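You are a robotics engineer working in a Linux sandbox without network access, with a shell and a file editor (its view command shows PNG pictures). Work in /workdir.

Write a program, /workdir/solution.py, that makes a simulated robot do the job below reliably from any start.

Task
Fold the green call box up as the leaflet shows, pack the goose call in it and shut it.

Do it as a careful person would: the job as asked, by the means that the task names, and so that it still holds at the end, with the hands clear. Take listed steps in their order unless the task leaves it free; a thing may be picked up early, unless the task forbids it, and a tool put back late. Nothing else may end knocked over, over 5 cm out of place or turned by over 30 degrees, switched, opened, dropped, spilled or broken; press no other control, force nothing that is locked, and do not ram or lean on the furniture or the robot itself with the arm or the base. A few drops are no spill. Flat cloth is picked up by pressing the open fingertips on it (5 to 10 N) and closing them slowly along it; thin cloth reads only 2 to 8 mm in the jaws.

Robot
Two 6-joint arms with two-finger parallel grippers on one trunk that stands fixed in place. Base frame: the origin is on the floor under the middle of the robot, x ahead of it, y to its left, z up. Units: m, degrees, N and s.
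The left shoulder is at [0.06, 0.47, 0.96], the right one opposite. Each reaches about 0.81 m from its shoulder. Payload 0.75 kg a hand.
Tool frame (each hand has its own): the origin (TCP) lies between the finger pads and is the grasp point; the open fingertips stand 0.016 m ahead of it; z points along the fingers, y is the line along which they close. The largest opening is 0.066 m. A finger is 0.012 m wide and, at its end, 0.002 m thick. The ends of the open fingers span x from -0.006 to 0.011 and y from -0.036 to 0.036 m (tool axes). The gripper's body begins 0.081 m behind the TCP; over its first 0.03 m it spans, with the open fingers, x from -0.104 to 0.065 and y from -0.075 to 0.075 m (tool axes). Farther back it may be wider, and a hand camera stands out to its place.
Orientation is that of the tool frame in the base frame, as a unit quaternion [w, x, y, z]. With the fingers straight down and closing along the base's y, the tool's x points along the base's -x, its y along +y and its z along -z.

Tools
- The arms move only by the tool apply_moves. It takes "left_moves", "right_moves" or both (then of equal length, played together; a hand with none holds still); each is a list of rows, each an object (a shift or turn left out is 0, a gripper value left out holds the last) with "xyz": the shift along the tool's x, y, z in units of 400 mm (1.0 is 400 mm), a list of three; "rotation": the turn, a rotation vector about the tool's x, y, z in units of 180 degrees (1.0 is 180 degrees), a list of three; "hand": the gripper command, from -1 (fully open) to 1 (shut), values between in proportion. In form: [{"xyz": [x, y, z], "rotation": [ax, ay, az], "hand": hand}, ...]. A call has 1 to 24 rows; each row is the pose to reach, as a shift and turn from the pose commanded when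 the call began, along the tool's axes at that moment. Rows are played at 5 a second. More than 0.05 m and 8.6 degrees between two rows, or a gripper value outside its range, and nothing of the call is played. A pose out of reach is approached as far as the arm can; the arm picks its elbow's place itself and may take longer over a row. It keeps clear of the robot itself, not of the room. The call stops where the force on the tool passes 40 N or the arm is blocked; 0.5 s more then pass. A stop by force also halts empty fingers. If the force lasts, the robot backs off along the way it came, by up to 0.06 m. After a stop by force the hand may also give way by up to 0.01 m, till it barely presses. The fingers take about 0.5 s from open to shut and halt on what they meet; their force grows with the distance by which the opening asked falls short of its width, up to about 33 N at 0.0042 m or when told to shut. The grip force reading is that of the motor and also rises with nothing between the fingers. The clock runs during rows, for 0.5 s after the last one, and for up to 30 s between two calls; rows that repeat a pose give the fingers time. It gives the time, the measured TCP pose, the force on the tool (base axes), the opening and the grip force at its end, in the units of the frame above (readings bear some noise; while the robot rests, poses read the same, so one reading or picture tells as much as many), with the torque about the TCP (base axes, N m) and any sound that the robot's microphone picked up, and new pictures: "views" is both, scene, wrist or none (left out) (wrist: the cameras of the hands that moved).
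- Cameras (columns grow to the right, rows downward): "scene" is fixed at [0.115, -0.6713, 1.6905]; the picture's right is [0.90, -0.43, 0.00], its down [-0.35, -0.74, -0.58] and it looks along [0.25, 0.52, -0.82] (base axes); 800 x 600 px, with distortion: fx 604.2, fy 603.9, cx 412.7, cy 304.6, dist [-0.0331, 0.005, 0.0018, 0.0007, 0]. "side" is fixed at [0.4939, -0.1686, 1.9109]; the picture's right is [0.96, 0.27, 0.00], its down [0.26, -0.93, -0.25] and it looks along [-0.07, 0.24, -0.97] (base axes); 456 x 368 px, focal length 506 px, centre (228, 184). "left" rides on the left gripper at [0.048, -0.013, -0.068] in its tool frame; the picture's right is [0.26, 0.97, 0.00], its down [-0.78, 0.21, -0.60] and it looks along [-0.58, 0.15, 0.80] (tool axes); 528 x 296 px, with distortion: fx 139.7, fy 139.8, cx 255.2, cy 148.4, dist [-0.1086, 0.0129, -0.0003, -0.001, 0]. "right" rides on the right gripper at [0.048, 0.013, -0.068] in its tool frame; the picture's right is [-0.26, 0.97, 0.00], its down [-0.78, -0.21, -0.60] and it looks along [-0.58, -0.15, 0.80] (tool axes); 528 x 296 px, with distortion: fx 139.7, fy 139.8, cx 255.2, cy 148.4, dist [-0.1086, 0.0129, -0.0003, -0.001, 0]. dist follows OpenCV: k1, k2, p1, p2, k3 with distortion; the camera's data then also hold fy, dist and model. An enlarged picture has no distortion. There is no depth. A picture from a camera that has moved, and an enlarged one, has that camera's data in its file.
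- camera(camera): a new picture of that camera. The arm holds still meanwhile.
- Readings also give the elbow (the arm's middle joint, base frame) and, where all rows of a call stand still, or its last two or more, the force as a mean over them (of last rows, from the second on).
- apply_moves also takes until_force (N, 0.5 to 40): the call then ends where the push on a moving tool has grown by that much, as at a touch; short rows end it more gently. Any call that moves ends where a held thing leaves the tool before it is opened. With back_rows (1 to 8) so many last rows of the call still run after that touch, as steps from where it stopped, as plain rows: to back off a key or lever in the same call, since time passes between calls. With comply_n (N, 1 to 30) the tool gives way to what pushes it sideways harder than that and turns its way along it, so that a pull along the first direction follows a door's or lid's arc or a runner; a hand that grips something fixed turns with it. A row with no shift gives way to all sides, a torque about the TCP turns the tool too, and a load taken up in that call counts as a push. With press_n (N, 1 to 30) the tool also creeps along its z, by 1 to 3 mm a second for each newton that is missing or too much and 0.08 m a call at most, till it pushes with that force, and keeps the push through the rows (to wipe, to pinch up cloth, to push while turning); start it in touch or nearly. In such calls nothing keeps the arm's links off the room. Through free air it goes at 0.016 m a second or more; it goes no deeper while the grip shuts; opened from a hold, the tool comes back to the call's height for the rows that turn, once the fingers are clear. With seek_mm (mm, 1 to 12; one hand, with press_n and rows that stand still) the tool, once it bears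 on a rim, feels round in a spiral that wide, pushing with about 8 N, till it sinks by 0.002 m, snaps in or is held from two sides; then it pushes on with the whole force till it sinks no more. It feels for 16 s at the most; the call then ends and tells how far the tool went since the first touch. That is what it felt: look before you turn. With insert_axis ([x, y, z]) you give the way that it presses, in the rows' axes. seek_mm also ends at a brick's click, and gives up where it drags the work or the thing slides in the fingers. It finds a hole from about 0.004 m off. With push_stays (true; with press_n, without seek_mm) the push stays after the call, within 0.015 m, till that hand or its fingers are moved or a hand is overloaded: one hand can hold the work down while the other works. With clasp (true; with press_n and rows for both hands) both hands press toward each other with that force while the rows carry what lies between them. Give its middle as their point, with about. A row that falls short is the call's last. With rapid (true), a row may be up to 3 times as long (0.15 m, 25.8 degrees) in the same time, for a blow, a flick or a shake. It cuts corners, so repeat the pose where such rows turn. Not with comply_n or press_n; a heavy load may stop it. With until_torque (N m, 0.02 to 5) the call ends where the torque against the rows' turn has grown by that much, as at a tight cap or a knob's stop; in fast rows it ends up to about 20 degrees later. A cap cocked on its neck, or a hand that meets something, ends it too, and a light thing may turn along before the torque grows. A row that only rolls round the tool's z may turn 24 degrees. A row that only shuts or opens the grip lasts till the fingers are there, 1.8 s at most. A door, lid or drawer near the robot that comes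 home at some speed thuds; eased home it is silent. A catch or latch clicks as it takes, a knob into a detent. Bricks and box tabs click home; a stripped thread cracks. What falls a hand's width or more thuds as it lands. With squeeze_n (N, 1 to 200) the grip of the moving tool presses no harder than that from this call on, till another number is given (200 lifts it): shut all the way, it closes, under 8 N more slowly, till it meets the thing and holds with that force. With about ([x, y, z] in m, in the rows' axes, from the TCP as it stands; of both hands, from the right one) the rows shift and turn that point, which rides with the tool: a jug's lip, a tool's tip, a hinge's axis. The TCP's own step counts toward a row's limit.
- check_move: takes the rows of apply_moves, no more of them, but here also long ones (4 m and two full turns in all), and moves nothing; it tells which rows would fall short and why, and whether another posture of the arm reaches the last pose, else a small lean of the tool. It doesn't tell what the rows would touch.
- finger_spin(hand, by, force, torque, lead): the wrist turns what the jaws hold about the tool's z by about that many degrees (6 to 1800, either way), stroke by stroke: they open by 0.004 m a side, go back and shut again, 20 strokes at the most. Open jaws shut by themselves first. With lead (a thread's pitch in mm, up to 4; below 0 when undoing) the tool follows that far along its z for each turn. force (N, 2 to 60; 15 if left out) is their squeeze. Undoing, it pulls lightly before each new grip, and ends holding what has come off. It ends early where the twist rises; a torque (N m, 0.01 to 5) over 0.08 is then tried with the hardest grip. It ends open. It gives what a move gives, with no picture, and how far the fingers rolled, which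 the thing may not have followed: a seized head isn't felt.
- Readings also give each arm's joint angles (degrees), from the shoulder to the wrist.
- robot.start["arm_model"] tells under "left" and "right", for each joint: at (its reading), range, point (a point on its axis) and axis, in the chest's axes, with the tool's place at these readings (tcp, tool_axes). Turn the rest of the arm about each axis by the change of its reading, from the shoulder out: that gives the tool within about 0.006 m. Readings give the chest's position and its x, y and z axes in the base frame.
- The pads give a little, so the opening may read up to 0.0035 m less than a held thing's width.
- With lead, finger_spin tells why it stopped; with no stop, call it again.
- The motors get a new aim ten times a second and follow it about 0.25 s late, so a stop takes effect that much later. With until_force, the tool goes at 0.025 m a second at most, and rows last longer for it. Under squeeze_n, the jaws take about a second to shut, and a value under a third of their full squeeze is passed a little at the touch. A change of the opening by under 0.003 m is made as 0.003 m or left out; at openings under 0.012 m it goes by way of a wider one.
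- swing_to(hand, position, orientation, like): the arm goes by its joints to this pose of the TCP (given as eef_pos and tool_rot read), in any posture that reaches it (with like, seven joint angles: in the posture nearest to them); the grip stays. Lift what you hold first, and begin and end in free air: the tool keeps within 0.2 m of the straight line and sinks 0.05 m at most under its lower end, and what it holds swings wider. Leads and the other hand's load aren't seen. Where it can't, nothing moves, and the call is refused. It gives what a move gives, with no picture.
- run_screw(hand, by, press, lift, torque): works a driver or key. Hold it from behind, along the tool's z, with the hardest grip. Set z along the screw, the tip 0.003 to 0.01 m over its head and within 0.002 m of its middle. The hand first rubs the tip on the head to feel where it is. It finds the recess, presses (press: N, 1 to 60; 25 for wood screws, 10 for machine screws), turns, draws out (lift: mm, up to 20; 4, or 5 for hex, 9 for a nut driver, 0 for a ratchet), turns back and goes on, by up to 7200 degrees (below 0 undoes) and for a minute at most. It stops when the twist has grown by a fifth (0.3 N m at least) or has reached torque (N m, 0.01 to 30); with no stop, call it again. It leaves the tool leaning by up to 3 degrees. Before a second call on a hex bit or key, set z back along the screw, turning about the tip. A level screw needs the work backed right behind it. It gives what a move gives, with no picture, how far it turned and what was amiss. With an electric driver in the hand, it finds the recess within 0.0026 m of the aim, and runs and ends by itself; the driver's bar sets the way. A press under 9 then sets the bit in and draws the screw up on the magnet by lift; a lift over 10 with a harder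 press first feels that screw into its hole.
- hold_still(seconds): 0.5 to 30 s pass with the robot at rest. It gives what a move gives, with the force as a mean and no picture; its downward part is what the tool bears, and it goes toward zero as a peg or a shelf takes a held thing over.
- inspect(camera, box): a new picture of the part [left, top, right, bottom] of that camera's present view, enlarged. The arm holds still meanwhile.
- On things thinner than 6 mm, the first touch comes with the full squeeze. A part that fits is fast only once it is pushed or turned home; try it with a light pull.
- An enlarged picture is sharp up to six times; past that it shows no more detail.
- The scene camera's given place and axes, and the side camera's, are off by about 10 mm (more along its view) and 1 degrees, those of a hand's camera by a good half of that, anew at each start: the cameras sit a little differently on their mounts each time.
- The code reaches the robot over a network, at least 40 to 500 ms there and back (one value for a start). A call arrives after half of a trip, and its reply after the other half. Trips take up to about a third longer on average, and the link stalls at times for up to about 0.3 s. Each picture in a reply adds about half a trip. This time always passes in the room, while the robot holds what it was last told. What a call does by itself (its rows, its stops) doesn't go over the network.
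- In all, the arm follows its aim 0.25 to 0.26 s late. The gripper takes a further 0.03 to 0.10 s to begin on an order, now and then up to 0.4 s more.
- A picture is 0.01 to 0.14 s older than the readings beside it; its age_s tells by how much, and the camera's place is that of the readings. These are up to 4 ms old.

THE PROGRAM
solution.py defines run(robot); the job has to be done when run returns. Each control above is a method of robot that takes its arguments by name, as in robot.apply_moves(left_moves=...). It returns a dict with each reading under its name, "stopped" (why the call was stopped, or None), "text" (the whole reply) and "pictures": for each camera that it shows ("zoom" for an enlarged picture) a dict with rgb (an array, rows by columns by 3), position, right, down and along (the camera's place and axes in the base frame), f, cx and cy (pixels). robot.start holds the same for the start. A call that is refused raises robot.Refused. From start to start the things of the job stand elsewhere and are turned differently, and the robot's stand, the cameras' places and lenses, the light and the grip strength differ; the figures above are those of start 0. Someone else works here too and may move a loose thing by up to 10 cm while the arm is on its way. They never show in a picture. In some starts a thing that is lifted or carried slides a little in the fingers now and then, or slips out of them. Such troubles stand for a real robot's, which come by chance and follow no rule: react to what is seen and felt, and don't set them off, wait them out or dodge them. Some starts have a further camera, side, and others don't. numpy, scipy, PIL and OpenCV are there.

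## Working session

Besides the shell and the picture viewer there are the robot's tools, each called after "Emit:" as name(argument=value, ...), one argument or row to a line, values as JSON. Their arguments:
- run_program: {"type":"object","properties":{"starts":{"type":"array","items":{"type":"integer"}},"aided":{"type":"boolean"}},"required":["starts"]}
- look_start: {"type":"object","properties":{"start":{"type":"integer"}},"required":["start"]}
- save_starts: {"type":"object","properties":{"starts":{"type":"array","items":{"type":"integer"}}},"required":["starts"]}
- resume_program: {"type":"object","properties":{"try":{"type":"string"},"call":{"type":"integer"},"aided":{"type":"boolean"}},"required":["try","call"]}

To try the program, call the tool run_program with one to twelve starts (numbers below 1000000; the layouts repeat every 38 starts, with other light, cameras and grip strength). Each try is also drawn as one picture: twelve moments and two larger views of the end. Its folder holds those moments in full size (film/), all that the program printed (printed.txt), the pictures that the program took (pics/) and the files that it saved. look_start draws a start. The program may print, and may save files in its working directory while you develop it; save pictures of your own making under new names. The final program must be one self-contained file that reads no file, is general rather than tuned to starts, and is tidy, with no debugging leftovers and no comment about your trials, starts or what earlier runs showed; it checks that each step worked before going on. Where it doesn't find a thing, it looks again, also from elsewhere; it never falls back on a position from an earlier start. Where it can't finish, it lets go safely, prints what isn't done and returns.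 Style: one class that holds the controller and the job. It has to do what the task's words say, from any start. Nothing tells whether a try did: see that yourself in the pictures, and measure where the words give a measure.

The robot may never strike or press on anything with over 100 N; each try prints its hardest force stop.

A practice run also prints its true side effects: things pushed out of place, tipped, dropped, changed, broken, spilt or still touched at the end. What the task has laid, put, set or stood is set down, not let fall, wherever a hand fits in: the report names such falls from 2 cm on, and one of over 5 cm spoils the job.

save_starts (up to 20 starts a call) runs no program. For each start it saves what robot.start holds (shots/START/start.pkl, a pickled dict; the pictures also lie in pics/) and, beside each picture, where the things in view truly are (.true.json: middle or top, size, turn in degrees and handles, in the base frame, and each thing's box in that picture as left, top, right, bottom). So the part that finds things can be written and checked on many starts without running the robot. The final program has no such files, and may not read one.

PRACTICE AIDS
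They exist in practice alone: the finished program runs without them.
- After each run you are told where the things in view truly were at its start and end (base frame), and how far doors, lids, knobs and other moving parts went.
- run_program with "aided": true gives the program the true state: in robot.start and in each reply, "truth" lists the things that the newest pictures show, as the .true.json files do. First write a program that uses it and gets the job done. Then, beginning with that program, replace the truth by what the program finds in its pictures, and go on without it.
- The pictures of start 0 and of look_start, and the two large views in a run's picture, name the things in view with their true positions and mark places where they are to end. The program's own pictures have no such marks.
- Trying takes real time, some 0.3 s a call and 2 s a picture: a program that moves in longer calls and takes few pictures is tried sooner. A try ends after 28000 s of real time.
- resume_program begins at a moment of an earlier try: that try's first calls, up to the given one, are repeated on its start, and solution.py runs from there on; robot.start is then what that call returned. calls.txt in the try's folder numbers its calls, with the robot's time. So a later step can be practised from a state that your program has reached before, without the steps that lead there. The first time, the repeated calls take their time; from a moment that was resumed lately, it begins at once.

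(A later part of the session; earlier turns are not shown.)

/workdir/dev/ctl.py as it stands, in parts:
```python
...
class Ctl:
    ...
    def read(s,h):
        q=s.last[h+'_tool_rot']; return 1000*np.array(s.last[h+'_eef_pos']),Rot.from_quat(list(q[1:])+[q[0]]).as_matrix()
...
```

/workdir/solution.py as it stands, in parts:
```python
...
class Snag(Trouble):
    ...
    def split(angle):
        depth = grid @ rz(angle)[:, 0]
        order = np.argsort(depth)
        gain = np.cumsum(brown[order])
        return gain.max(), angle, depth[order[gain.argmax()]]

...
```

```bash
cd /workdir && cat src/b_card.py && cp -r src /tmp/src_089 && cat src/*.py > solution.py && python3 - <<'P'
import ast,builtins,collections
src=open('solution.py').read(); t=ast.parse(src)
names=collections.Counter(n.id for n in ast.walk(t) if isinstance(n,ast.Name) and isinstance(n.ctx,ast.Load))
attrs=collections.Counter(n.attr for n in ast.walk(t) if isinstance(n,ast.Attribute))
for n in ast.walk(t):
    if isinstance(n,(ast.FunctionDef,ast.ClassDef)) and not names[n.name] and not attrs[n.name] and not n.name.startswith('__'): print('unused def',n.name)
for n in t.body:
    if isinstance(n,ast.Assign):
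        for x in ast.walk(n.targets[0]):
            if isinstance(x,ast.Name) and isinstance(x.ctx,ast.Store) and not names[x.id]: print('unused',x.id)
    if isinstance(n,(ast.Import,ast.ImportFrom)):
        for a in n.names:
            if not names[a.asname or a.name]: print('unused import',a.name)
for f in ast.walk(t):
    if isinstance(f,ast.FunctionDef):
        loads={n.id for n in ast.walk(f) if isinstance(n,ast.Name) and isinstance(n.ctx,ast.Load)}
        for a in f.args.args:
            if a.arg not in loads and a.arg!='self': print('unused arg',f.name,a.arg)
        for n in ast.walk(f):
            if isinstance(n,ast.Name) and isinstance(n.ctx,ast.Store) and n.id not in loads and n.id!='_': print('unused local',f.name,n.id)
print(len(src.split('\n')),'lines')
P
grep -n -i "truth\|open(\|pickle\|debug\|trial \|start [0-9]" solution.py
```

```text
def both_ways(half):
    return half + [(u, -v) for u, v in half[::-1]]


def blank():
    """The panels of the flat blank, parents first: parent, a point on the crease, the way it folds up from, outline."""
    front = [(-102, 0), (-105, 7), (-112, 10), (-112, 95), (-51.5, 95)]
    ear = [(54, 95), (110, 95), (108.5, 117), (95.5, 141.8), (54, 141.8)]
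    flap = [(212.1, 82), (244, 82), (252.5, 80.3), (259.6, 75.6), (264.3, 68.5), (266, 60)]
    wing = [(114.5, 86.9), (116, 93), (120.5, 104), (128, 115), (141, 127), (156.5, 138.3), (187, 138.3), (204.5, 86.9)]
    panels = {'base': (None, None, None, both_ways([(-51.5, 98.3), (51.5, 98.3)])),
              'front': ('base', (-51.5, 0), (-1, 0), both_ways(front)),
              'back': ('base', (51.5, 0), (1, 0), both_ways([(51.5, 95), (112.6, 95)])),
              'lid': ('back', (112.6, 0), (1, 0), both_ways([(112.6, 86.9), (212.1, 86.9)])),
              'flap': ('lid', (212.1, 0), (1, 0), both_ways(flap))}
    for hand, s in SIDE.items():
        for name, parent, v, outline in (
                ('front ear', 'front', 95, [(-u, v) for u, v in ear]), ('back ear', 'back', 95, ear),
                ('outer', 'base', 98.3, [(-52.7, 98.3), (-52.7, 159.3), (52.7, 159.3), (52.7, 98.3)]),
                ('top', hand + ' outer', 159.3, [(-48.5, 159.3), (-48.3, 166.1), (48.3, 166.1), (48.5, 159.3)]),
                ('inner', hand + ' top', 166.1, [(-48.3, 166.1), (-45.6, 224.3), (-10, 224.3), (-9, 227.9), (9, 227.9),
                                                 (10, 224.3), (45.6, 224.3), (48.3, 166.1)]),
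                ('wing', 'lid', 86.9, wing)):
            panels[hand + ' ' + name] = (parent, (0, s * v), (0, s), [(u, s * v) for u, v in outline])
    return panels


def rim(outline):
    """Points 6 mm apart round an outline, the direction of the outline at each, and whether it is a corner."""
    points = []
    for a, b in zip(np.array(outline, float), np.roll(outline, -1, axis=0)):
        count = int(np.ceil(np.linalg.norm(b - a) / 6))
        points += [[*(a + (b - a) * k / count), 0, *unit(b - a), 0, k == 0] for k in range(count)]
    return np.array(points)


PANELS = blank()
RIMS = [rim(outline) for *_, outline in PANELS.values()]
RIM, OWNER = np.vstack(RIMS), np.repeat(np.arange(len(RIMS)), [len(r) for r in RIMS])
OUTLINE = RIM[:, :2]
EARS, WINGS = ([name for name in PANELS if name.endswith(kind)] for kind in ('ear', 'wing'))
# A state of the box: the place and turn of its base, and the angle of every crease.
FLAT = dict.fromkeys(['x', 'y', 'z', 'yaw', 'pitch', 'roll', *list(PANELS)[1:]], 0.0)
AFLOAT = dict(x=30, y=30, z=30, yaw=8, pitch=6, roll=6)  # how far the box may seem off to an uncalibrated camera
# The views of the blank that calibrate a hand: its roll, lean out, lean back and distance.
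GAZES = ((0, 55, 0, 240), (-80, 50, 0, 220), (-60, 25, -25, 240), (0, 20, -30, 200),
         (60, 25, -20, 240), (80, 40, 10, 220), (0, 30, 22, 260), (0, 15, 0, 150))


def placement(box):
    return np.array([box['x'], box['y'], box['z']]), rz(box['yaw']) @ ry(box['pitch']) @ rx(box['roll'])


def folded(box):
    """The rim points of all panels in a state: their places in the card's middle plane, directions and normals."""
    p, R = placement(box)
    frames = {'base': (p + 1.5 * R[:, 2], R)}
    for name, (parent, crease, way, _) in list(PANELS.items())[1:]:
        (p, R), crease = frames[parent], np.array([*crease, 0])
        turned = R @ (ry(-way[0] * box[name]) if way[0] else rx(way[1] * box[name]))
        frames[name] = (p + (R - turned) @ crease, turned)
    p, R = (np.array(part)[OWNER] for part in zip(*frames.values()))
    return p + np.einsum('nij,nj->ni', R, RIM[:, :3]), np.einsum('nij,nj->ni', R, RIM[:, 3:6]), R[:, :, 2]


# Places of the blank where a fingertip may press to slide it.
PINS = [(u, s * v) for u, v in ((80, 115), (-80, 115), (20, 135), (15, 190), (170, 110), (175, 65), (238, 45),
                                (-85, 65), (80, 65)) for s in (1, -1)]
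DECK = 250  # the fingertips keep this far ahead of the robot
# Where the box lies for each part of the work, and where the call waits, if the table reaches under these places.
PLACES = {'blank': (335, 50, TABLE), 'ears': (385, 0, TABLE), 'sides': (400, 0, TABLE), 'lid': (358, 18, TABLE)}
CALL_PLACES = np.linspace((580, -265, TABLE + 16), (530, -152, TABLE + 16), 6)
FOOTING = np.array([(380, -95, TABLE), (380, 95, TABLE), (333, -40, TABLE), (333, 40, TABLE), (306, 18, TABLE)])
FRONT, BACK, WALL, LID = -1, 1, 61.0, 99.5
LOCKED_SIDE = {'outer': 90, 'top': 94, 'inner': 86, 'front ear': 90, 'back ear': 90}


def moment(angle):
    """The moment (N mm) of a long crease that is bent this far for the first time."""
    return 480 * np.radians(min(angle, 14 + 0.43 * (angle - 14)))


def along(end, angle):
    """The direction up the front or back wall, and its inward normal, when it is folded by an angle."""
    return np.array([end * cosd(angle), 0, sind(angle)]), np.array([-end * sind(angle), 0, cosd(angle)])


def on_wall(end, radius, angle, v=0.0):
    """A place on the outer face of the front or back wall."""
    up, inward = along(end, angle)
    return [end * 51.5, v, 1.5] + radius * up - 1.5 * inward


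def across(angle):
    """The direction along a panel of the side flap that has turned by an angle, and its inward normal."""
    return np.array([0, cosd(angle), sind(angle)]), np.array([0, -sind(angle), cosd(angle)])


def on_inner_wall(outer, inner, radius):
    """A place on the face of the inner wall that lay on the table, when the two walls have turned by these angles."""
    crease = [0, 98.3, 1.5] + WALL * across(outer)[0] + 6.8 * across((outer + inner) / 2)[0]
    return crease + radius * across(inner)[0] - 1.5 * across(inner)[1]


def on_lid(lid, length, inside=0.0, v=0.0):
    """A place this far up the lid and inside its middle plane, when the lid is shut by an angle."""
    up, inward = along(BACK, 90 + lid)
    return [51.5, v, 1.5 + WALL] + length * up + inside * inward


def on_flap(lid, flap, radius):
    """A place on the outer face of the tuck flap."""
    up, inward = along(BACK, 90 + lid + flap)
    return on_lid(lid, LID) + radius * up - 1.5 * inward
1551 lines
378:            scores = [overlap(views, maps, trial) for trial in trials] - max(150, 4 * span) * np.abs(steps)
```

Emit:
run_program(
  starts=[145,146,147,148,149,150,151,152,153,154,155,156],
)

```text
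start 145: the program ran to its end; ended at 711 s after 367 calls; force stops 1, the hardest at 40 N; side effects: none; picture: runs/089_start145/film.png
truly, at the start (base frame, m): green call box middle [0.324, 0.154, 0.741], turned -81.0 degrees; goose call middle [0.556, -0.1, 0.756], turned -138.0 degrees; green call box inside top [0.328, 0.155, 0.743], turned -81.0 degrees; green call box right inner wall middle [0.354, -0.039, 0.741], turned to -0.0 degrees (shut 90.0, open 0.0); green call box right wall top middle [0.349, -0.007, 0.741], turned to -0.0 degrees (shut 90.0, open 0.0); green call box right outer wall middle [0.343, 0.027, 0.741], turned to -0.0 degrees (shut 90.0, open 0.0); green call box right front ear middle [0.262, 0.026, 0.741], turned to -0.0 degrees (shut 90.0, open 0.0); green call box left back ear middle [0.385, 0.283, 0.741], turned to 0.0 degrees (shut 90.0, open 0.0); green call box right back ear middle [0.421, 0.051, 0.741], turned to 0.0 degrees (shut 90.0, open 0.0); green call box left outer wall middle [0.304, 0.282, 0.741], turned to -0.0 degrees (shut 90.0, open 0.0); green call box back wall middle [0.405, 0.167, 0.741], turned to -0.0 degrees (shut 90.0, open 0.0); green call box left lid wing middle [0.468, 0.287, 0.741], turned to 0.0 degrees (shut 90.0, open 0.0); green call box left wall top middle [0.299, 0.315, 0.741], turned to -0.0 degrees (shut 90.0, open 0.0); green call box left inner wall middle [0.294, 0.348, 0.741], turned to -0.0 degrees (shut 90.0, open 0.0); green call box lid middle [0.484, 0.179, 0.741], turned to -0.0 degrees (shut 90.0, open 0.0); green call box left front ear middle [0.226, 0.258, 0.741], turned to -0.0 degrees (shut 90.0, open 0.0)
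truly, at the end (base frame, m): green call box right wall top middle [0.35, -0.08, 0.802], turned to 92.7 degrees (shut 90.0, open 0.0); green call box left wall top middle [0.351, 0.111, 0.802], turned to 91.3 degrees (shut 90.0, open 0.0); green call box right outer wall middle [0.35, -0.083, 0.772], turned to 89.6 degrees (shut 90.0, open 0.0); green call box left outer wall middle [0.351, 0.114, 0.772], turned to 89.6 degrees (shut 90.0, open 0.0); green call box right inner wall middle [0.35, -0.076, 0.773], turned to 86.6 degrees (shut 90.0, open 0.0); green call box left inner wall middle [0.351, 0.107, 0.773], turned to 88.0 degrees (shut 90.0, open 0.0); green call box lid middle [0.351, 0.016, 0.8], turned to 91.5 degrees (shut 90.0, open 0.0); green call box front wall middle [0.299, 0.016, 0.772], turned to 89.2 degrees (shut 90.0, open 0.0); green call box tuck flap middle [0.302, 0.016, 0.771], turned to 88.1 degrees (shut 90.0, open 0.0)
truly, parts that move: green call box right inner wall turns from 90 (shut) to 0 (open) degrees: -0 at the start, -0.1 to 107.2 on the way, 86.6 at the end; green call box right wall top turns from 90 (shut) to 0 (open) degrees: -0 at the start, -0.1 to 98.7 on the way, 92.7 at the end; green call box right outer wall turns from 90 (shut) to 0 (open) degrees: -0 at the start, -0 to 90.6 on the way, 89.6 at the end; green call box right front ear turns from 90 (shut) to 0 (open) degrees: -0 at the start, -25.8 to 172 on the way, 89.6 at the end; green call box left back ear turns from 90 (shut) to 0 (open) degrees: 0 at the start, -37.8 to 165.1 on the way, 89.7 at the end; green call box right back ear turns from 90 (shut) to 0 (open) degrees: 0 at the start, -37.8 to 164.7 on the way, 89.6 at the end; green call box left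 outer wall turns from 90 (shut) to 0 (open) degrees: -0 at the start, -0.6 to 90.8 on the way, 89.6 at the end; green call box back wall turns from 90 (shut) to 0 (open) degrees: -0 at the start, -0.3 to 150.5 on the way, 91.2 at the end
The box is folded, packed and shut.

start 146: the program ran to its end; ended at 805 s after 383 calls; force stops 2, the hardest at 40 N; side effects: none; picture: runs/089_start146/film.png
truly, at the start (base frame, m): green call box middle [0.313, 0.112, 0.741], turned -128.0 degrees; goose call middle [0.404, -0.19, 0.756], turned 104.0 degrees; green call box inside top [0.317, 0.11, 0.743], turned -128.0 degrees; green call box right lid wing middle [0.375, -0.074, 0.741], turned to 0.0 degrees (shut 90.0, open 0.0); green call box left wall top middle [0.413, 0.241, 0.741], turned to -0.0 degrees (shut 90.0, open 0.0); green call box left outer wall middle [0.392, 0.214, 0.741], turned to -0.0 degrees (shut 90.0, open 0.0); green call box left inner wall middle [0.433, 0.267, 0.741], turned to -0.0 degrees (shut 90.0, open 0.0); green call box left front ear middle [0.322, 0.254, 0.741], turned to -0.0 degrees (shut 90.0, open 0.0); green call box right back ear middle [0.305, -0.03, 0.741], turned to 0.0 degrees (shut 90.0, open 0.0); green call box left back ear middle [0.449, 0.156, 0.741], turned to 0.0 degrees (shut 90.0, open 0.0); green call box tuck flap middle [0.503, -0.034, 0.741], turned to -0.0 degrees (shut 90.0, open 0.0); green call box lid middle [0.442, 0.013, 0.741], turned to -0.0 degrees (shut 90.0, open 0.0); green call box front wall middle [0.249, 0.162, 0.741], turned to 0.0 degrees (shut 90.0, open 0.0); green call box left lid wing middle [0.509, 0.099, 0.741], turned to 0.0 degrees (shut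 90.0, open 0.0); green call box back wall middle [0.379, 0.062, 0.741], turned to -0.0 degrees (shut 90.0, open 0.0); green call box right wall top middle [0.214, -0.017, 0.741], turned to -0.0 degrees (shut 90.0, open 0.0)
truly, at the end (base frame, m): green call box right wall top middle [0.354, -0.08, 0.802], turned to 94.0 degrees (shut 90.0, open 0.0); green call box left wall top middle [0.354, 0.11, 0.802], turned to 91.3 degrees (shut 90.0, open 0.0); green call box right outer wall middle [0.354, -0.083, 0.772], turned to 89.6 degrees (shut 90.0, open 0.0); green call box right lid wing middle [0.355, -0.07, 0.778], turned to 94.7 degrees (shut 90.0, open 0.0); green call box right inner wall middle [0.354, -0.076, 0.772], turned to 85.3 degrees (shut 90.0, open 0.0); green call box left outer wall middle [0.354, 0.114, 0.772], turned to 89.6 degrees (shut 90.0, open 0.0); green call box left inner wall middle [0.354, 0.107, 0.773], turned to 88.0 degrees (shut 90.0, open 0.0); green call box lid middle [0.354, 0.015, 0.8], turned to 91.5 degrees (shut 90.0, open 0.0); green call box front wall middle [0.302, 0.015, 0.772], turned to 89.2 degrees (shut 90.0, open 0.0); green call box tuck flap middle [0.305, 0.015, 0.771], turned to 88.1 degrees (shut 90.0, open 0.0); green call box back wall middle [0.405, 0.015, 0.772], turned to 91.2 degrees (shut 90.0, open 0.0); leaflet middle [0.718, 0.118, 0.873], turned -89.0 degrees
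truly, parts that move: green call box right lid wing turns from 90 (shut) to 0 (open) degrees: 0 at the start, -0.3 to 165 on the way, 94.7 at the end; green call box left wall top turns from 90 (shut) to 0 (open) degrees: -0 at the start, -0.1 to 98 on the way, 91.3 at the end; green call box left outer wall turns from 90 (shut) to 0 (open) degrees: -0 at the start, -0 to 90.7 on the way, 89.6 at the end; green call box left inner wall turns from 90 (shut) to 0 (open) degrees: -0 at the start, -0.1 to 107.1 on the way, 88 at the end; green call box left front ear turns from 90 (shut) to 0 (open) degrees: -0 at the start, -24.1 to 172 on the way, 89.8 at the end; green call box right back ear turns from 90 (shut) to 0 (open) degrees: 0 at the start, -42.7 to 163.9 on the way, 89.8 at the end; green call box left back ear turns from 90 (shut) to 0 (open) degrees: 0 at the start, -42.7 to 166.1 on the way, 89.7 at the end; green call box tuck flap turns from 90 (shut) to 0 (open) degrees: -0 at the start, -3.6 to 121.8 on the way, 88.1 at the end
The box is folded, packed and shut.

start 147: the program ran to its end; ended at 936 s after 417 calls; force stops 1, the hardest at 40 N; side effects: none; picture: runs/089_start147/film.png
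truly, at the start (base frame, m): green call box middle [0.28, 0.081, 0.741], turned -60.0 degrees; goose call middle [0.325, -0.167, 0.756], turned 109.0 degrees; green call box inside top [0.284, 0.083, 0.743], turned -60.0 degrees; green call box right inner wall middle [0.378, -0.088, 0.741], turned to -0.0 degrees (shut 90.0, open 0.0); green call box right wall top middle [0.362, -0.06, 0.741], turned to -0.0 degrees (shut 90.0, open 0.0); green call box left lid wing middle [0.366, 0.257, 0.741], turned to 0.0 degrees (shut 90.0, open 0.0); green call box right outer wall middle [0.345, -0.03, 0.741], turned to -0.0 degrees (shut 90.0, open 0.0); green call box left back ear middle [0.291, 0.223, 0.741], turned to 0.0 degrees (shut 90.0, open 0.0); green call box lid middle [0.421, 0.163, 0.741], turned to -0.0 degrees (shut 90.0, open 0.0); green call box back wall middle [0.351, 0.123, 0.741], turned to -0.0 degrees (shut 90.0, open 0.0); green call box right front ear middle [0.269, -0.061, 0.741], turned to -0.0 degrees (shut 90.0, open 0.0); green call box right back ear middle [0.409, 0.02, 0.741], turned to 0.0 degrees (shut 90.0, open 0.0); green call box tuck flap middle [0.487, 0.201, 0.741], turned to -0.0 degrees (shut 90.0, open 0.0); green call box left outer wall middle [0.216, 0.193, 0.741], turned to -0.0 degrees (shut 90.0, open 0.0); green call box left wall top middle [0.199, 0.222, 0.741], turned to -0.0 degrees (shut 90.0, open 0.0); green call box left inner wall middle [0.182, 0.251, 0.741], turned to -0.0 degrees (shut 90.0, open 0.0)
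truly, at the end (base frame, m): green call box middle [0.355, 0.017, 0.741], turned -89.0 degrees; green call box right wall top middle [0.356, -0.078, 0.802], turned to 93.4 degrees (shut 90.0, open 0.0); green call box left wall top middle [0.354, 0.113, 0.802], turned to 92.0 degrees (shut 90.0, open 0.0); green call box right outer wall middle [0.356, -0.081, 0.772], turned to 89.6 degrees (shut 90.0, open 0.0); green call box left outer wall middle [0.354, 0.116, 0.772], turned to 89.6 degrees (shut 90.0, open 0.0); green call box right inner wall middle [0.356, -0.074, 0.772], turned to 85.9 degrees (shut 90.0, open 0.0); green call box left inner wall middle [0.354, 0.109, 0.773], turned to 87.3 degrees (shut 90.0, open 0.0); green call box lid middle [0.355, 0.017, 0.8], turned to 91.5 degrees (shut 90.0, open 0.0); green call box front wall middle [0.303, 0.017, 0.772], turned to 89.2 degrees (shut 90.0, open 0.0); green call box back wall middle [0.406, 0.018, 0.772], turned to 91.2 degrees (shut 90.0, open 0.0); leaflet middle [0.668, 0.136, 0.873], turned -86.0 degrees
truly, parts that move: green call box right inner wall turns from 90 (shut) to 0 (open) degrees: -0 at the start, -0.1 to 108.9 on the way, 85.9 at the end; green call box right wall top turns from 90 (shut) to 0 (open) degrees: -0 at the start, -0.1 to 98.7 on the way, 93.4 at the end; green call box left lid wing turns from 90 (shut) to 0 (open) degrees: 0 at the start, 0 to 161.8 on the way, 95.4 at the end; green call box right outer wall turns from 90 (shut) to 0 (open) degrees: -0 at the start, -0 to 90.6 on the way, 89.6 at the end; green call box left back ear turns from 90 (shut) to 0 (open) degrees: 0 at the start, -36.5 to 163.4 on the way, 89.7 at the end; green call box lid turns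 from 90 (shut) to 0 (open) degrees: -0 at the start, -91.5 to 91.5 on the way, 91.5 at the end; green call box back wall turns from 90 (shut) to 0 (open) degrees: -0 at the start, -0.5 to 150.2 on the way, 91.2 at the end; green call box right front ear turns from 90 (shut) to 0 (open) degrees: -0 at the start, -27.6 to 172 on the way, 89.8 at the end
The box is folded, packed and shut.

start 148: the program ran to its end; ended at 707 s after 363 calls; force stops 0; side effects: none; picture: runs/089_start148/film.png
truly, at the start (base frame, m): green call box middle [0.296, 0.015, 0.741], turned -57.0 degrees; goose call middle [0.409, -0.281, 0.756], turned -86.0 degrees; green call box inside top [0.3, 0.017, 0.743], turned -57.0 degrees; green call box right inner wall middle [0.403, -0.149, 0.741], turned to -0.0 degrees (shut 90.0, open 0.0); green call box left outer wall middle [0.226, 0.123, 0.741], turned to -0.0 degrees (shut 90.0, open 0.0); green call box left back ear middle [0.3, 0.157, 0.741], turned to 0.0 degrees (shut 90.0, open 0.0); green call box back wall middle [0.365, 0.06, 0.741], turned to -0.0 degrees (shut 90.0, open 0.0); green call box left wall top middle [0.208, 0.151, 0.741], turned to -0.0 degrees (shut 90.0, open 0.0); green call box left front ear middle [0.165, 0.069, 0.741], turned to -0.0 degrees (shut 90.0, open 0.0); green call box front wall middle [0.228, -0.03, 0.741], turned to 0.0 degrees (shut 90.0, open 0.0); green call box right wall top middle [0.385, -0.122, 0.741], turned to -0.0 degrees (shut 90.0, open 0.0); green call box right front ear middle [0.293, -0.128, 0.741], turned to -0.0 degrees (shut 90.0, open 0.0); green call box left inner wall middle [0.19, 0.179, 0.741], turned to -0.0 degrees (shut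 90.0, open 0.0); green call box right outer wall middle [0.367, -0.093, 0.741], turned to -0.0 degrees (shut 90.0, open 0.0); green call box left lid wing middle [0.373, 0.195, 0.741], turned to 0.0 degrees (shut 90.0, open 0.0); green call box lid middle [0.433, 0.103, 0.741], turned to -0.0 degrees (shut 90.0, open 0.0)
truly, at the end (base frame, m): green call box left wall top middle [0.352, 0.116, 0.802], turned to 91.6 degrees (shut 90.0, open 0.0); green call box right wall top middle [0.353, -0.075, 0.802], turned to 92.6 degrees (shut 90.0, open 0.0); green call box left outer wall middle [0.352, 0.119, 0.772], turned to 89.6 degrees (shut 90.0, open 0.0); green call box right outer wall middle [0.353, -0.078, 0.772], turned to 89.6 degrees (shut 90.0, open 0.0); green call box left inner wall middle [0.352, 0.112, 0.773], turned to 87.7 degrees (shut 90.0, open 0.0); green call box left lid wing middle [0.353, 0.105, 0.778], turned to 95.7 degrees (shut 90.0, open 0.0); green call box right inner wall middle [0.353, -0.071, 0.773], turned to 86.7 degrees (shut 90.0, open 0.0); green call box lid middle [0.353, 0.02, 0.8], turned to 91.5 degrees (shut 90.0, open 0.0); green call box front wall middle [0.3, 0.02, 0.772], turned to 89.2 degrees (shut 90.0, open 0.0); green call box back wall middle [0.403, 0.021, 0.772], turned to 91.2 degrees (shut 90.0, open 0.0); leaflet middle [0.67, 0.106, 0.873], turned -95.0 degrees
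truly, parts that move: green call box right inner wall turns from 90 (shut) to 0 (open) degrees: -0 at the start, -0.1 to 107.9 on the way, 86.7 at the end; green call box left outer wall turns from 90 (shut) to 0 (open) degrees: -0 at the start, -0 to 90.8 on the way, 89.6 at the end; green call box left back ear turns from 90 (shut) to 0 (open) degrees: 0 at the start, -39.1 to 163.8 on the way, 89.6 at the end; green call box back wall turns from 90 (shut) to 0 (open) degrees: -0 at the start, -0.5 to 150.8 on the way, 91.2 at the end; green call box left wall top turns from 90 (shut) to 0 (open) degrees: -0 at the start, -0.1 to 98.5 on the way, 91.6 at the end; green call box left front ear turns from 90 (shut) to 0 (open) degrees: -0 at the start, -23.8 to 172 on the way, 89.7 at the end; green call box front wall turns from 90 (shut) to 0 (open) degrees: 0 at the start, 0 to 146.6 on the way, 89.2 at the end; green call box right wall top turns from 90 (shut) to 0 (open) degrees: -0 at the start, -0.1 to 98.8 on the way, 92.6 at the end
The box is folded, packed and shut.

start 149: the program ran to its end; ended at 722 s after 361 calls; force stops 0; side effects: none; picture: runs/089_start149/film.png
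truly, at the start (base frame, m): green call box middle [0.382, 0.051, 0.741], turned -66.0 degrees; goose call middle [0.388, -0.218, 0.756], turned 138.0 degrees; green call box inside top [0.386, 0.053, 0.743], turned -66.0 degrees; green call box right inner wall middle [0.46, -0.129, 0.741], turned to -0.0 degrees (shut 90.0, open 0.0); green call box right wall top middle [0.447, -0.098, 0.741], turned to -0.0 degrees (shut 90.0, open 0.0); green call box right front ear middle [0.355, -0.089, 0.741], turned to -0.0 degrees (shut 90.0, open 0.0); green call box right outer wall middle [0.434, -0.067, 0.741], turned to -0.0 degrees (shut 90.0, open 0.0); green call box left front ear middle [0.262, 0.127, 0.741], turned to -0.0 degrees (shut 90.0, open 0.0); green call box front wall middle [0.307, 0.018, 0.741], turned to 0.0 degrees (shut 90.0, open 0.0); green call box left outer wall middle [0.331, 0.169, 0.741], turned to -0.0 degrees (shut 90.0, open 0.0); green call box right back ear middle [0.503, -0.025, 0.741], turned to 0.0 degrees (shut 90.0, open 0.0); green call box left wall top middle [0.317, 0.2, 0.741], turned to -0.0 degrees (shut 90.0, open 0.0); green call box left inner wall middle [0.304, 0.231, 0.741], turned to -0.0 degrees (shut 90.0, open 0.0); green call box left back ear middle [0.409, 0.191, 0.741], turned to 0.0 degrees (shut 90.0, open 0.0); green call box back wall middle [0.458, 0.084, 0.741], turned to -0.0 degrees (shut 90.0, open 0.0); green call box right lid wing middle [0.575, 0.016, 0.741], turned to 0.0 degrees (shut 90.0, open 0.0)
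truly, at the end (base frame, m): green call box left wall top middle [0.36, 0.113, 0.802], turned to 92.5 degrees (shut 90.0, open 0.0); green call box right wall top middle [0.358, -0.078, 0.802], turned to 93.5 degrees (shut 90.0, open 0.0); green call box left outer wall middle [0.36, 0.116, 0.772], turned to 89.6 degrees (shut 90.0, open 0.0); green call box right outer wall middle [0.358, -0.081, 0.772], turned to 89.6 degrees (shut 90.0, open 0.0); green call box left inner wall middle [0.36, 0.109, 0.773], turned to 86.8 degrees (shut 90.0, open 0.0); green call box left lid wing middle [0.361, 0.102, 0.778], turned to 95.2 degrees (shut 90.0, open 0.0); green call box right inner wall middle [0.358, -0.074, 0.772], turned to 85.8 degrees (shut 90.0, open 0.0); green call box right lid wing middle [0.36, -0.067, 0.778], turned to 95.8 degrees (shut 90.0, open 0.0); green call box lid middle [0.359, 0.017, 0.8], turned to 91.5 degrees (shut 90.0, open 0.0); green call box front wall middle [0.307, 0.018, 0.772], turned to 89.2 degrees (shut 90.0, open 0.0); green call box tuck flap middle [0.31, 0.018, 0.771], turned to 88.1 degrees (shut 90.0, open 0.0); green call box back wall middle [0.41, 0.017, 0.772], turned to 91.2 degrees (shut 90.0, open 0.0)
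truly, parts that move: green call box right inner wall turns from 90 (shut) to 0 (open) degrees: -0 at the start, -0.1 to 108 on the way, 85.8 at the end; green call box right wall top turns from 90 (shut) to 0 (open) degrees: -0 at the start, -0.1 to 98.7 on the way, 93.5 at the end; green call box right front ear turns from 90 (shut) to 0 (open) degrees: -0 at the start, -29.9 to 172 on the way, 89.8 at the end; green call box right outer wall turns from 90 (shut) to 0 (open) degrees: -0 at the start, -0 to 90.6 on the way, 89.6 at the end; green call box left front ear turns from 90 (shut) to 0 (open) degrees: -0 at the start, -29.9 to 172 on the way, 89.8 at the end; green call box front wall turns from 90 (shut) to 0 (open) degrees: 0 at the start, 0 to 148.9 on the way, 89.2 at the end; green call box left outer wall turns from 90 (shut) to 0 (open) degrees: -0 at the start, -0 to 90.8 on the way, 89.6 at the end; green call box right back ear turns from 90 (shut) to 0 (open) degrees: 0 at the start, -35.1 to 162.5 on the way, 89.6 at the end
The box is folded, packed and shut.

start 150: the program ran to its end; ended at 798 s after 381 calls; force stops 0; side effects: none; picture: runs/089_start150/film.png
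truly, at the start (base frame, m): green call box middle [0.306, 0.215, 0.741], turned -85.0 degrees; goose call middle [0.458, 0.012, 0.756], turned 174.0 degrees; green call box inside top [0.31, 0.215, 0.743], turned -85.0 degrees; green call box right inner wall middle [0.324, 0.02, 0.741], turned to -0.0 degrees (shut 90.0, open 0.0); green call box right wall top middle [0.321, 0.053, 0.741], turned to -0.0 degrees (shut 90.0, open 0.0); green call box right outer wall middle [0.318, 0.086, 0.741], turned to -0.0 degrees (shut 90.0, open 0.0); green call box right front ear middle [0.236, 0.091, 0.741], turned to -0.0 degrees (shut 90.0, open 0.0); green call box right back ear middle [0.397, 0.105, 0.741], turned to 0.0 degrees (shut 90.0, open 0.0); green call box front wall middle [0.225, 0.208, 0.741], turned to 0.0 degrees (shut 90.0, open 0.0); green call box right lid wing middle [0.478, 0.121, 0.741], turned to 0.0 degrees (shut 90.0, open 0.0); green call box back wall middle [0.388, 0.222, 0.741], turned to -0.0 degrees (shut 90.0, open 0.0); green call box left wall top middle [0.292, 0.377, 0.741], turned to -0.0 degrees (shut 90.0, open 0.0); green call box left inner wall middle [0.289, 0.41, 0.741], turned to -0.0 degrees (shut 90.0, open 0.0); green call box left outer wall middle [0.295, 0.343, 0.741], turned to -0.0 degrees (shut 90.0, open 0.0); green call box left back ear middle [0.376, 0.339, 0.741], turned to 0.0 degrees (shut 90.0, open 0.0); green call box left front ear middle [0.216, 0.325, 0.741], turned to -0.0 degrees (shut 90.0, open 0.0)
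truly, at the end (base frame, m): green call box middle [0.359, 0.016, 0.741], turned -90.0 degrees; green call box right wall top middle [0.359, -0.08, 0.802], turned to 93.5 degrees (shut 90.0, open 0.0); green call box left wall top middle [0.359, 0.111, 0.803], turned to 90.2 degrees (shut 90.0, open 0.0); green call box right outer wall middle [0.359, -0.083, 0.772], turned to 89.6 degrees (shut 90.0, open 0.0); green call box left outer wall middle [0.359, 0.114, 0.772], turned to 89.5 degrees (shut 90.0, open 0.0); green call box right inner wall middle [0.359, -0.076, 0.772], turned to 85.8 degrees (shut 90.0, open 0.0); green call box left inner wall middle [0.359, 0.107, 0.773], turned to 89.1 degrees (shut 90.0, open 0.0); green call box lid middle [0.359, 0.016, 0.8], turned to 91.5 degrees (shut 90.0, open 0.0); green call box front wall middle [0.307, 0.016, 0.772], turned to 89.2 degrees (shut 90.0, open 0.0); green call box tuck flap middle [0.31, 0.016, 0.771], turned to 88.1 degrees (shut 90.0, open 0.0); green call box back wall middle [0.41, 0.016, 0.772], turned to 91.2 degrees (shut 90.0, open 0.0); leaflet middle [0.726, 0.252, 0.873], turned -83.0 degrees
truly, parts that move: green call box right inner wall turns from 90 (shut) to 0 (open) degrees: -0 at the start, -0 to 108.2 on the way, 85.8 at the end; green call box right wall top turns from 90 (shut) to 0 (open) degrees: -0 at the start, -0.3 to 98.8 on the way, 93.5 at the end; green call box right outer wall turns from 90 (shut) to 0 (open) degrees: -0 at the start, -0.1 to 90.6 on the way, 89.6 at the end; green call box right front ear turns from 90 (shut) to 0 (open) degrees: -0 at the start, -25 to 172 on the way, 89.8 at the end; green call box right back ear turns from 90 (shut) to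 0 (open) degrees: 0 at the start, -27.8 to 162 on the way, 89.5 at the end; green call box front wall turns from 90 (shut) to 0 (open) degrees: 0 at the start, 0 to 147 on the way, 89.2 at the end; green call box right lid wing turns from 90 (shut) to 0 (open) degrees: 0 at the start, 0 to 162.7 on the way, 96.1 at the end; green call box back wall turns from 90 (shut) to 0 (open) degrees: -0 at the start, -0.5 to 148.1 on the way, 91.2 at the end
The box is folded, packed and shut.

start 151: the program ran to its end; ended at 731 s after 351 calls; force stops 0; side effects: none; picture: runs/089_start151/film.png
truly, at the start (base frame, m): green call box middle [0.259, 0.116, 0.741], turned -57.0 degrees; goose call middle [0.42, -0.083, 0.756], turned 38.0 degrees; green call box inside top [0.262, 0.118, 0.743], turned -57.0 degrees; green call box left lid wing middle [0.335, 0.296, 0.741], turned to 0.0 degrees (shut 90.0, open 0.0); green call box tuck flap middle [0.459, 0.247, 0.741], turned to -0.0 degrees (shut 90.0, open 0.0); green call box lid middle [0.395, 0.205, 0.741], turned to -0.0 degrees (shut 90.0, open 0.0); green call box left back ear middle [0.262, 0.258, 0.741], turned to 0.0 degrees (shut 90.0, open 0.0); green call box back wall middle [0.328, 0.161, 0.741], turned to -0.0 degrees (shut 90.0, open 0.0); leaflet middle [0.654, 0.333, 0.873], turned -80.0 degrees; green call box right lid wing middle [0.455, 0.113, 0.741], turned to 0.0 degrees (shut 90.0, open 0.0); green call box left outer wall middle [0.188, 0.223, 0.741], turned to -0.0 degrees (shut 90.0, open 0.0); green call box left wall top middle [0.17, 0.252, 0.741], turned to -0.0 degrees (shut 90.0, open 0.0); green call box right front ear middle [0.256, -0.027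, 0.741], turned to -0.0 degrees (shut 90.0, open 0.0); green call box right back ear middle [0.391, 0.061, 0.741], turned to 0.0 degrees (shut 90.0, open 0.0); green call box right outer wall middle [0.33, 0.008, 0.741], turned to -0.0 degrees (shut 90.0, open 0.0); green call box left inner wall middle [0.152, 0.279, 0.741], turned to -0.0 degrees (shut 90.0, open 0.0)
truly, at the end (base frame, m): green call box middle [0.355, 0.01, 0.741], turned -90.0 degrees; green call box right wall top middle [0.355, -0.086, 0.802], turned to 92.6 degrees (shut 90.0, open 0.0); green call box left wall top middle [0.355, 0.105, 0.802], turned to 92.2 degrees (shut 90.0, open 0.0); green call box right outer wall middle [0.355, -0.089, 0.772], turned to 89.6 degrees (shut 90.0, open 0.0); green call box left outer wall middle [0.355, 0.108, 0.772], turned to 89.6 degrees (shut 90.0, open 0.0); green call box right inner wall middle [0.355, -0.082, 0.773], turned to 86.7 degrees (shut 90.0, open 0.0); green call box right lid wing middle [0.356, -0.076, 0.778], turned to 94.5 degrees (shut 90.0, open 0.0); green call box left inner wall middle [0.355, 0.101, 0.773], turned to 87.1 degrees (shut 90.0, open 0.0); green call box left lid wing middle [0.357, 0.094, 0.778], turned to 95.8 degrees (shut 90.0, open 0.0); green call box lid middle [0.356, 0.01, 0.8], turned to 91.5 degrees (shut 90.0, open 0.0); green call box front wall middle [0.303, 0.01, 0.772], turned to 89.2 degrees (shut 90.0, open 0.0); green call box back wall middle [0.406, 0.01, 0.772], turned to 91.2 degrees (shut 90.0, open 0.0); leaflet middle [0.654, 0.333, 0.873], turned -80.0 degrees
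truly, parts that move: green call box left lid wing turns from 90 (shut) to 0 (open) degrees: 0 at the start, -0.6 to 162.7 on the way, 95.8 at the end; green call box tuck flap turns from 90 (shut) to 0 (open) degrees: -0 at the start, -1.1 to 127.6 on the way, 88.1 at the end; green call box lid turns from 90 (shut) to 0 (open) degrees: -0 at the start, -93.1 to 91.5 on the way, 91.5 at the end; green call box left back ear turns from 90 (shut) to 0 (open) degrees: 0 at the start, -30.5 to 160.9 on the way, 89.5 at the end; green call box back wall turns from 90 (shut) to 0 (open) degrees: -0 at the start, -0.5 to 148.8 on the way, 91.2 at the end; green call box right lid wing turns from 90 (shut) to 0 (open) degrees: 0 at the start, -1 to 163.8 on the way, 94.5 at the end; green call box left outer wall turns from 90 (shut) to 0 (open) degrees: -0 at the start, -0 to 90.8 on the way, 89.6 at the end; green call box left wall top turns from 90 (shut) to 0 (open) degrees: -0 at the start, -0.1 to 97.5 on the way, 92.2 at the end
The box is folded, packed and shut.

start 152: the program ran to its end; ended at 842 s after 364 calls; force stops 1, the hardest at 40 N; side effects: none; picture: runs/089_start152/film.png
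truly, at the start (base frame, m): green call box middle [0.377, 0.206, 0.741], turned -53.0 degrees; goose call middle [0.513, -0.082, 0.756], turned -123.0 degrees; green call box inside top [0.38, 0.208, 0.743], turned -53.0 degrees; green call box left back ear middle [0.371, 0.348, 0.741], turned to 0.0 degrees (shut 90.0, open 0.0); green call box left lid wing middle [0.442, 0.39, 0.741], turned to 0.0 degrees (shut 90.0, open 0.0); green call box left wall top middle [0.28, 0.336, 0.741], turned to -0.0 degrees (shut 90.0, open 0.0); green call box left outer wall middle [0.3, 0.309, 0.741], turned to -0.0 degrees (shut 90.0, open 0.0); green call box left inner wall middle [0.26, 0.363, 0.741], turned to -0.0 degrees (shut 90.0, open 0.0); green call box right front ear middle [0.382, 0.063, 0.741], turned to -0.0 degrees (shut 90.0, open 0.0); green call box lid middle [0.507, 0.303, 0.741], turned to -0.0 degrees (shut 90.0, open 0.0); green call box back wall middle [0.443, 0.255, 0.741], turned to -0.0 degrees (shut 90.0, open 0.0); green call box tuck flap middle [0.569, 0.348, 0.741], turned to -0.0 degrees (shut 90.0, open 0.0); green call box right inner wall middle [0.494, 0.048, 0.741], turned to -0.0 degrees (shut 90.0, open 0.0); green call box right wall top middle [0.474, 0.075, 0.741], turned to -0.0 degrees (shut 90.0, open 0.0); green call box right outer wall middle [0.454, 0.102, 0.741], turned to -0.0 degrees (shut 90.0, open 0.0); green call box left front ear middle [0.242, 0.252, 0.741], turned to -0.0 degrees (shut 90.0, open 0.0)
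truly, at the end (base frame, m): green call box right wall top middle [0.351, -0.078, 0.802], turned to 94.0 degrees (shut 90.0, open 0.0); green call box left wall top middle [0.352, 0.112, 0.802], turned to 91.3 degrees (shut 90.0, open 0.0); green call box right outer wall middle [0.351, -0.081, 0.772], turned to 89.6 degrees (shut 90.0, open 0.0); green call box left outer wall middle [0.352, 0.116, 0.772], turned to 89.5 degrees (shut 90.0, open 0.0); green call box right inner wall middle [0.352, -0.074, 0.772], turned to 85.4 degrees (shut 90.0, open 0.0); green call box right lid wing middle [0.353, -0.067, 0.778], turned to 96.0 degrees (shut 90.0, open 0.0); green call box left inner wall middle [0.352, 0.109, 0.773], turned to 88.0 degrees (shut 90.0, open 0.0); green call box left lid wing middle [0.353, 0.102, 0.778], turned to 96.0 degrees (shut 90.0, open 0.0); green call box lid middle [0.352, 0.017, 0.8], turned to 91.5 degrees (shut 90.0, open 0.0); green call box front wall middle [0.3, 0.017, 0.772], turned to 89.2 degrees (shut 90.0, open 0.0); green call box tuck flap middle [0.303, 0.017, 0.771], turned to 88.1 degrees (shut 90.0, open 0.0); green call box back wall middle [0.403, 0.017, 0.772], turned to 91.2 degrees (shut 90.0, open 0.0); leaflet middle [0.73, 0.168, 0.873], turned -89.0 degrees
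truly, parts that move: green call box left back ear turns from 90 (shut) to 0 (open) degrees: 0 at the start, -28.2 to 163.4 on the way, 89.4 at the end; green call box left lid wing turns from 90 (shut) to 0 (open) degrees: 0 at the start, 0 to 165 on the way, 96 at the end; green call box left wall top turns from 90 (shut) to 0 (open) degrees: -0 at the start, -0.1 to 94.7 on the way, 91.3 at the end; green call box left outer wall turns from 90 (shut) to 0 (open) degrees: -0 at the start, -0 to 90.8 on the way, 89.5 at the end; green call box left inner wall turns from 90 (shut) to 0 (open) degrees: -0 at the start, -0 to 108.1 on the way, 88 at the end; green call box right front ear turns from 90 (shut) to 0 (open) degrees: -0 at the start, -43 to 172 on the way, 89.7 at the end; green call box lid turns from 90 (shut) to 0 (open) degrees: -0 at the start, -91.5 to 91.5 on the way, 91.5 at the end; green call box back wall turns from 90 (shut) to 0 (open) degrees: -0 at the start, -0.1 to 148.3 on the way, 91.2 at the end
The box is folded, packed and shut.

start 153: the program ran to its end; ended at 731 s after 372 calls; force stops 0; side effects: none; picture: runs/089_start153/film.png
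truly, at the start (base frame, m): green call box middle [0.288, 0.068, 0.741], turned -96.0 degrees; goose call middle [0.491, -0.181, 0.756], turned -64.0 degrees; green call box inside top [0.292, 0.067, 0.743], turned -96.0 degrees; green call box right inner wall middle [0.269, -0.127, 0.741], turned to -0.0 degrees (shut 90.0, open 0.0); green call box right wall top middle [0.272, -0.094, 0.741], turned to -0.0 degrees (shut 90.0, open 0.0); green call box right back ear middle [0.357, -0.057, 0.741], turned to 0.0 degrees (shut 90.0, open 0.0); green call box right outer wall middle [0.275, -0.061, 0.741], turned to -0.0 degrees (shut 90.0, open 0.0); green call box left outer wall middle [0.301, 0.196, 0.741], turned to -0.0 degrees (shut 90.0, open 0.0); green call box left back ear middle [0.38, 0.176, 0.741], turned to 0.0 degrees (shut 90.0, open 0.0); green call box right lid wing middle [0.439, -0.057, 0.741], turned to 0.0 degrees (shut 90.0, open 0.0); green call box back wall middle [0.37, 0.059, 0.741], turned to -0.0 degrees (shut 90.0, open 0.0); green call box left wall top middle [0.305, 0.23, 0.741], turned to -0.0 degrees (shut 90.0, open 0.0); green call box right front ear middle [0.196, -0.041, 0.741], turned to -0.0 degrees (shut 90.0, open 0.0); green call box left front ear middle [0.22, 0.193, 0.741], turned to -0.0 degrees (shut 90.0, open 0.0); green call box left inner wall middle [0.308, 0.263, 0.741], turned to -0.0 degrees (shut 90.0, open 0.0); green call box front wall middle [0.207, 0.076, 0.741], turned to 0.0 degrees (shut 90.0, open 0.0)
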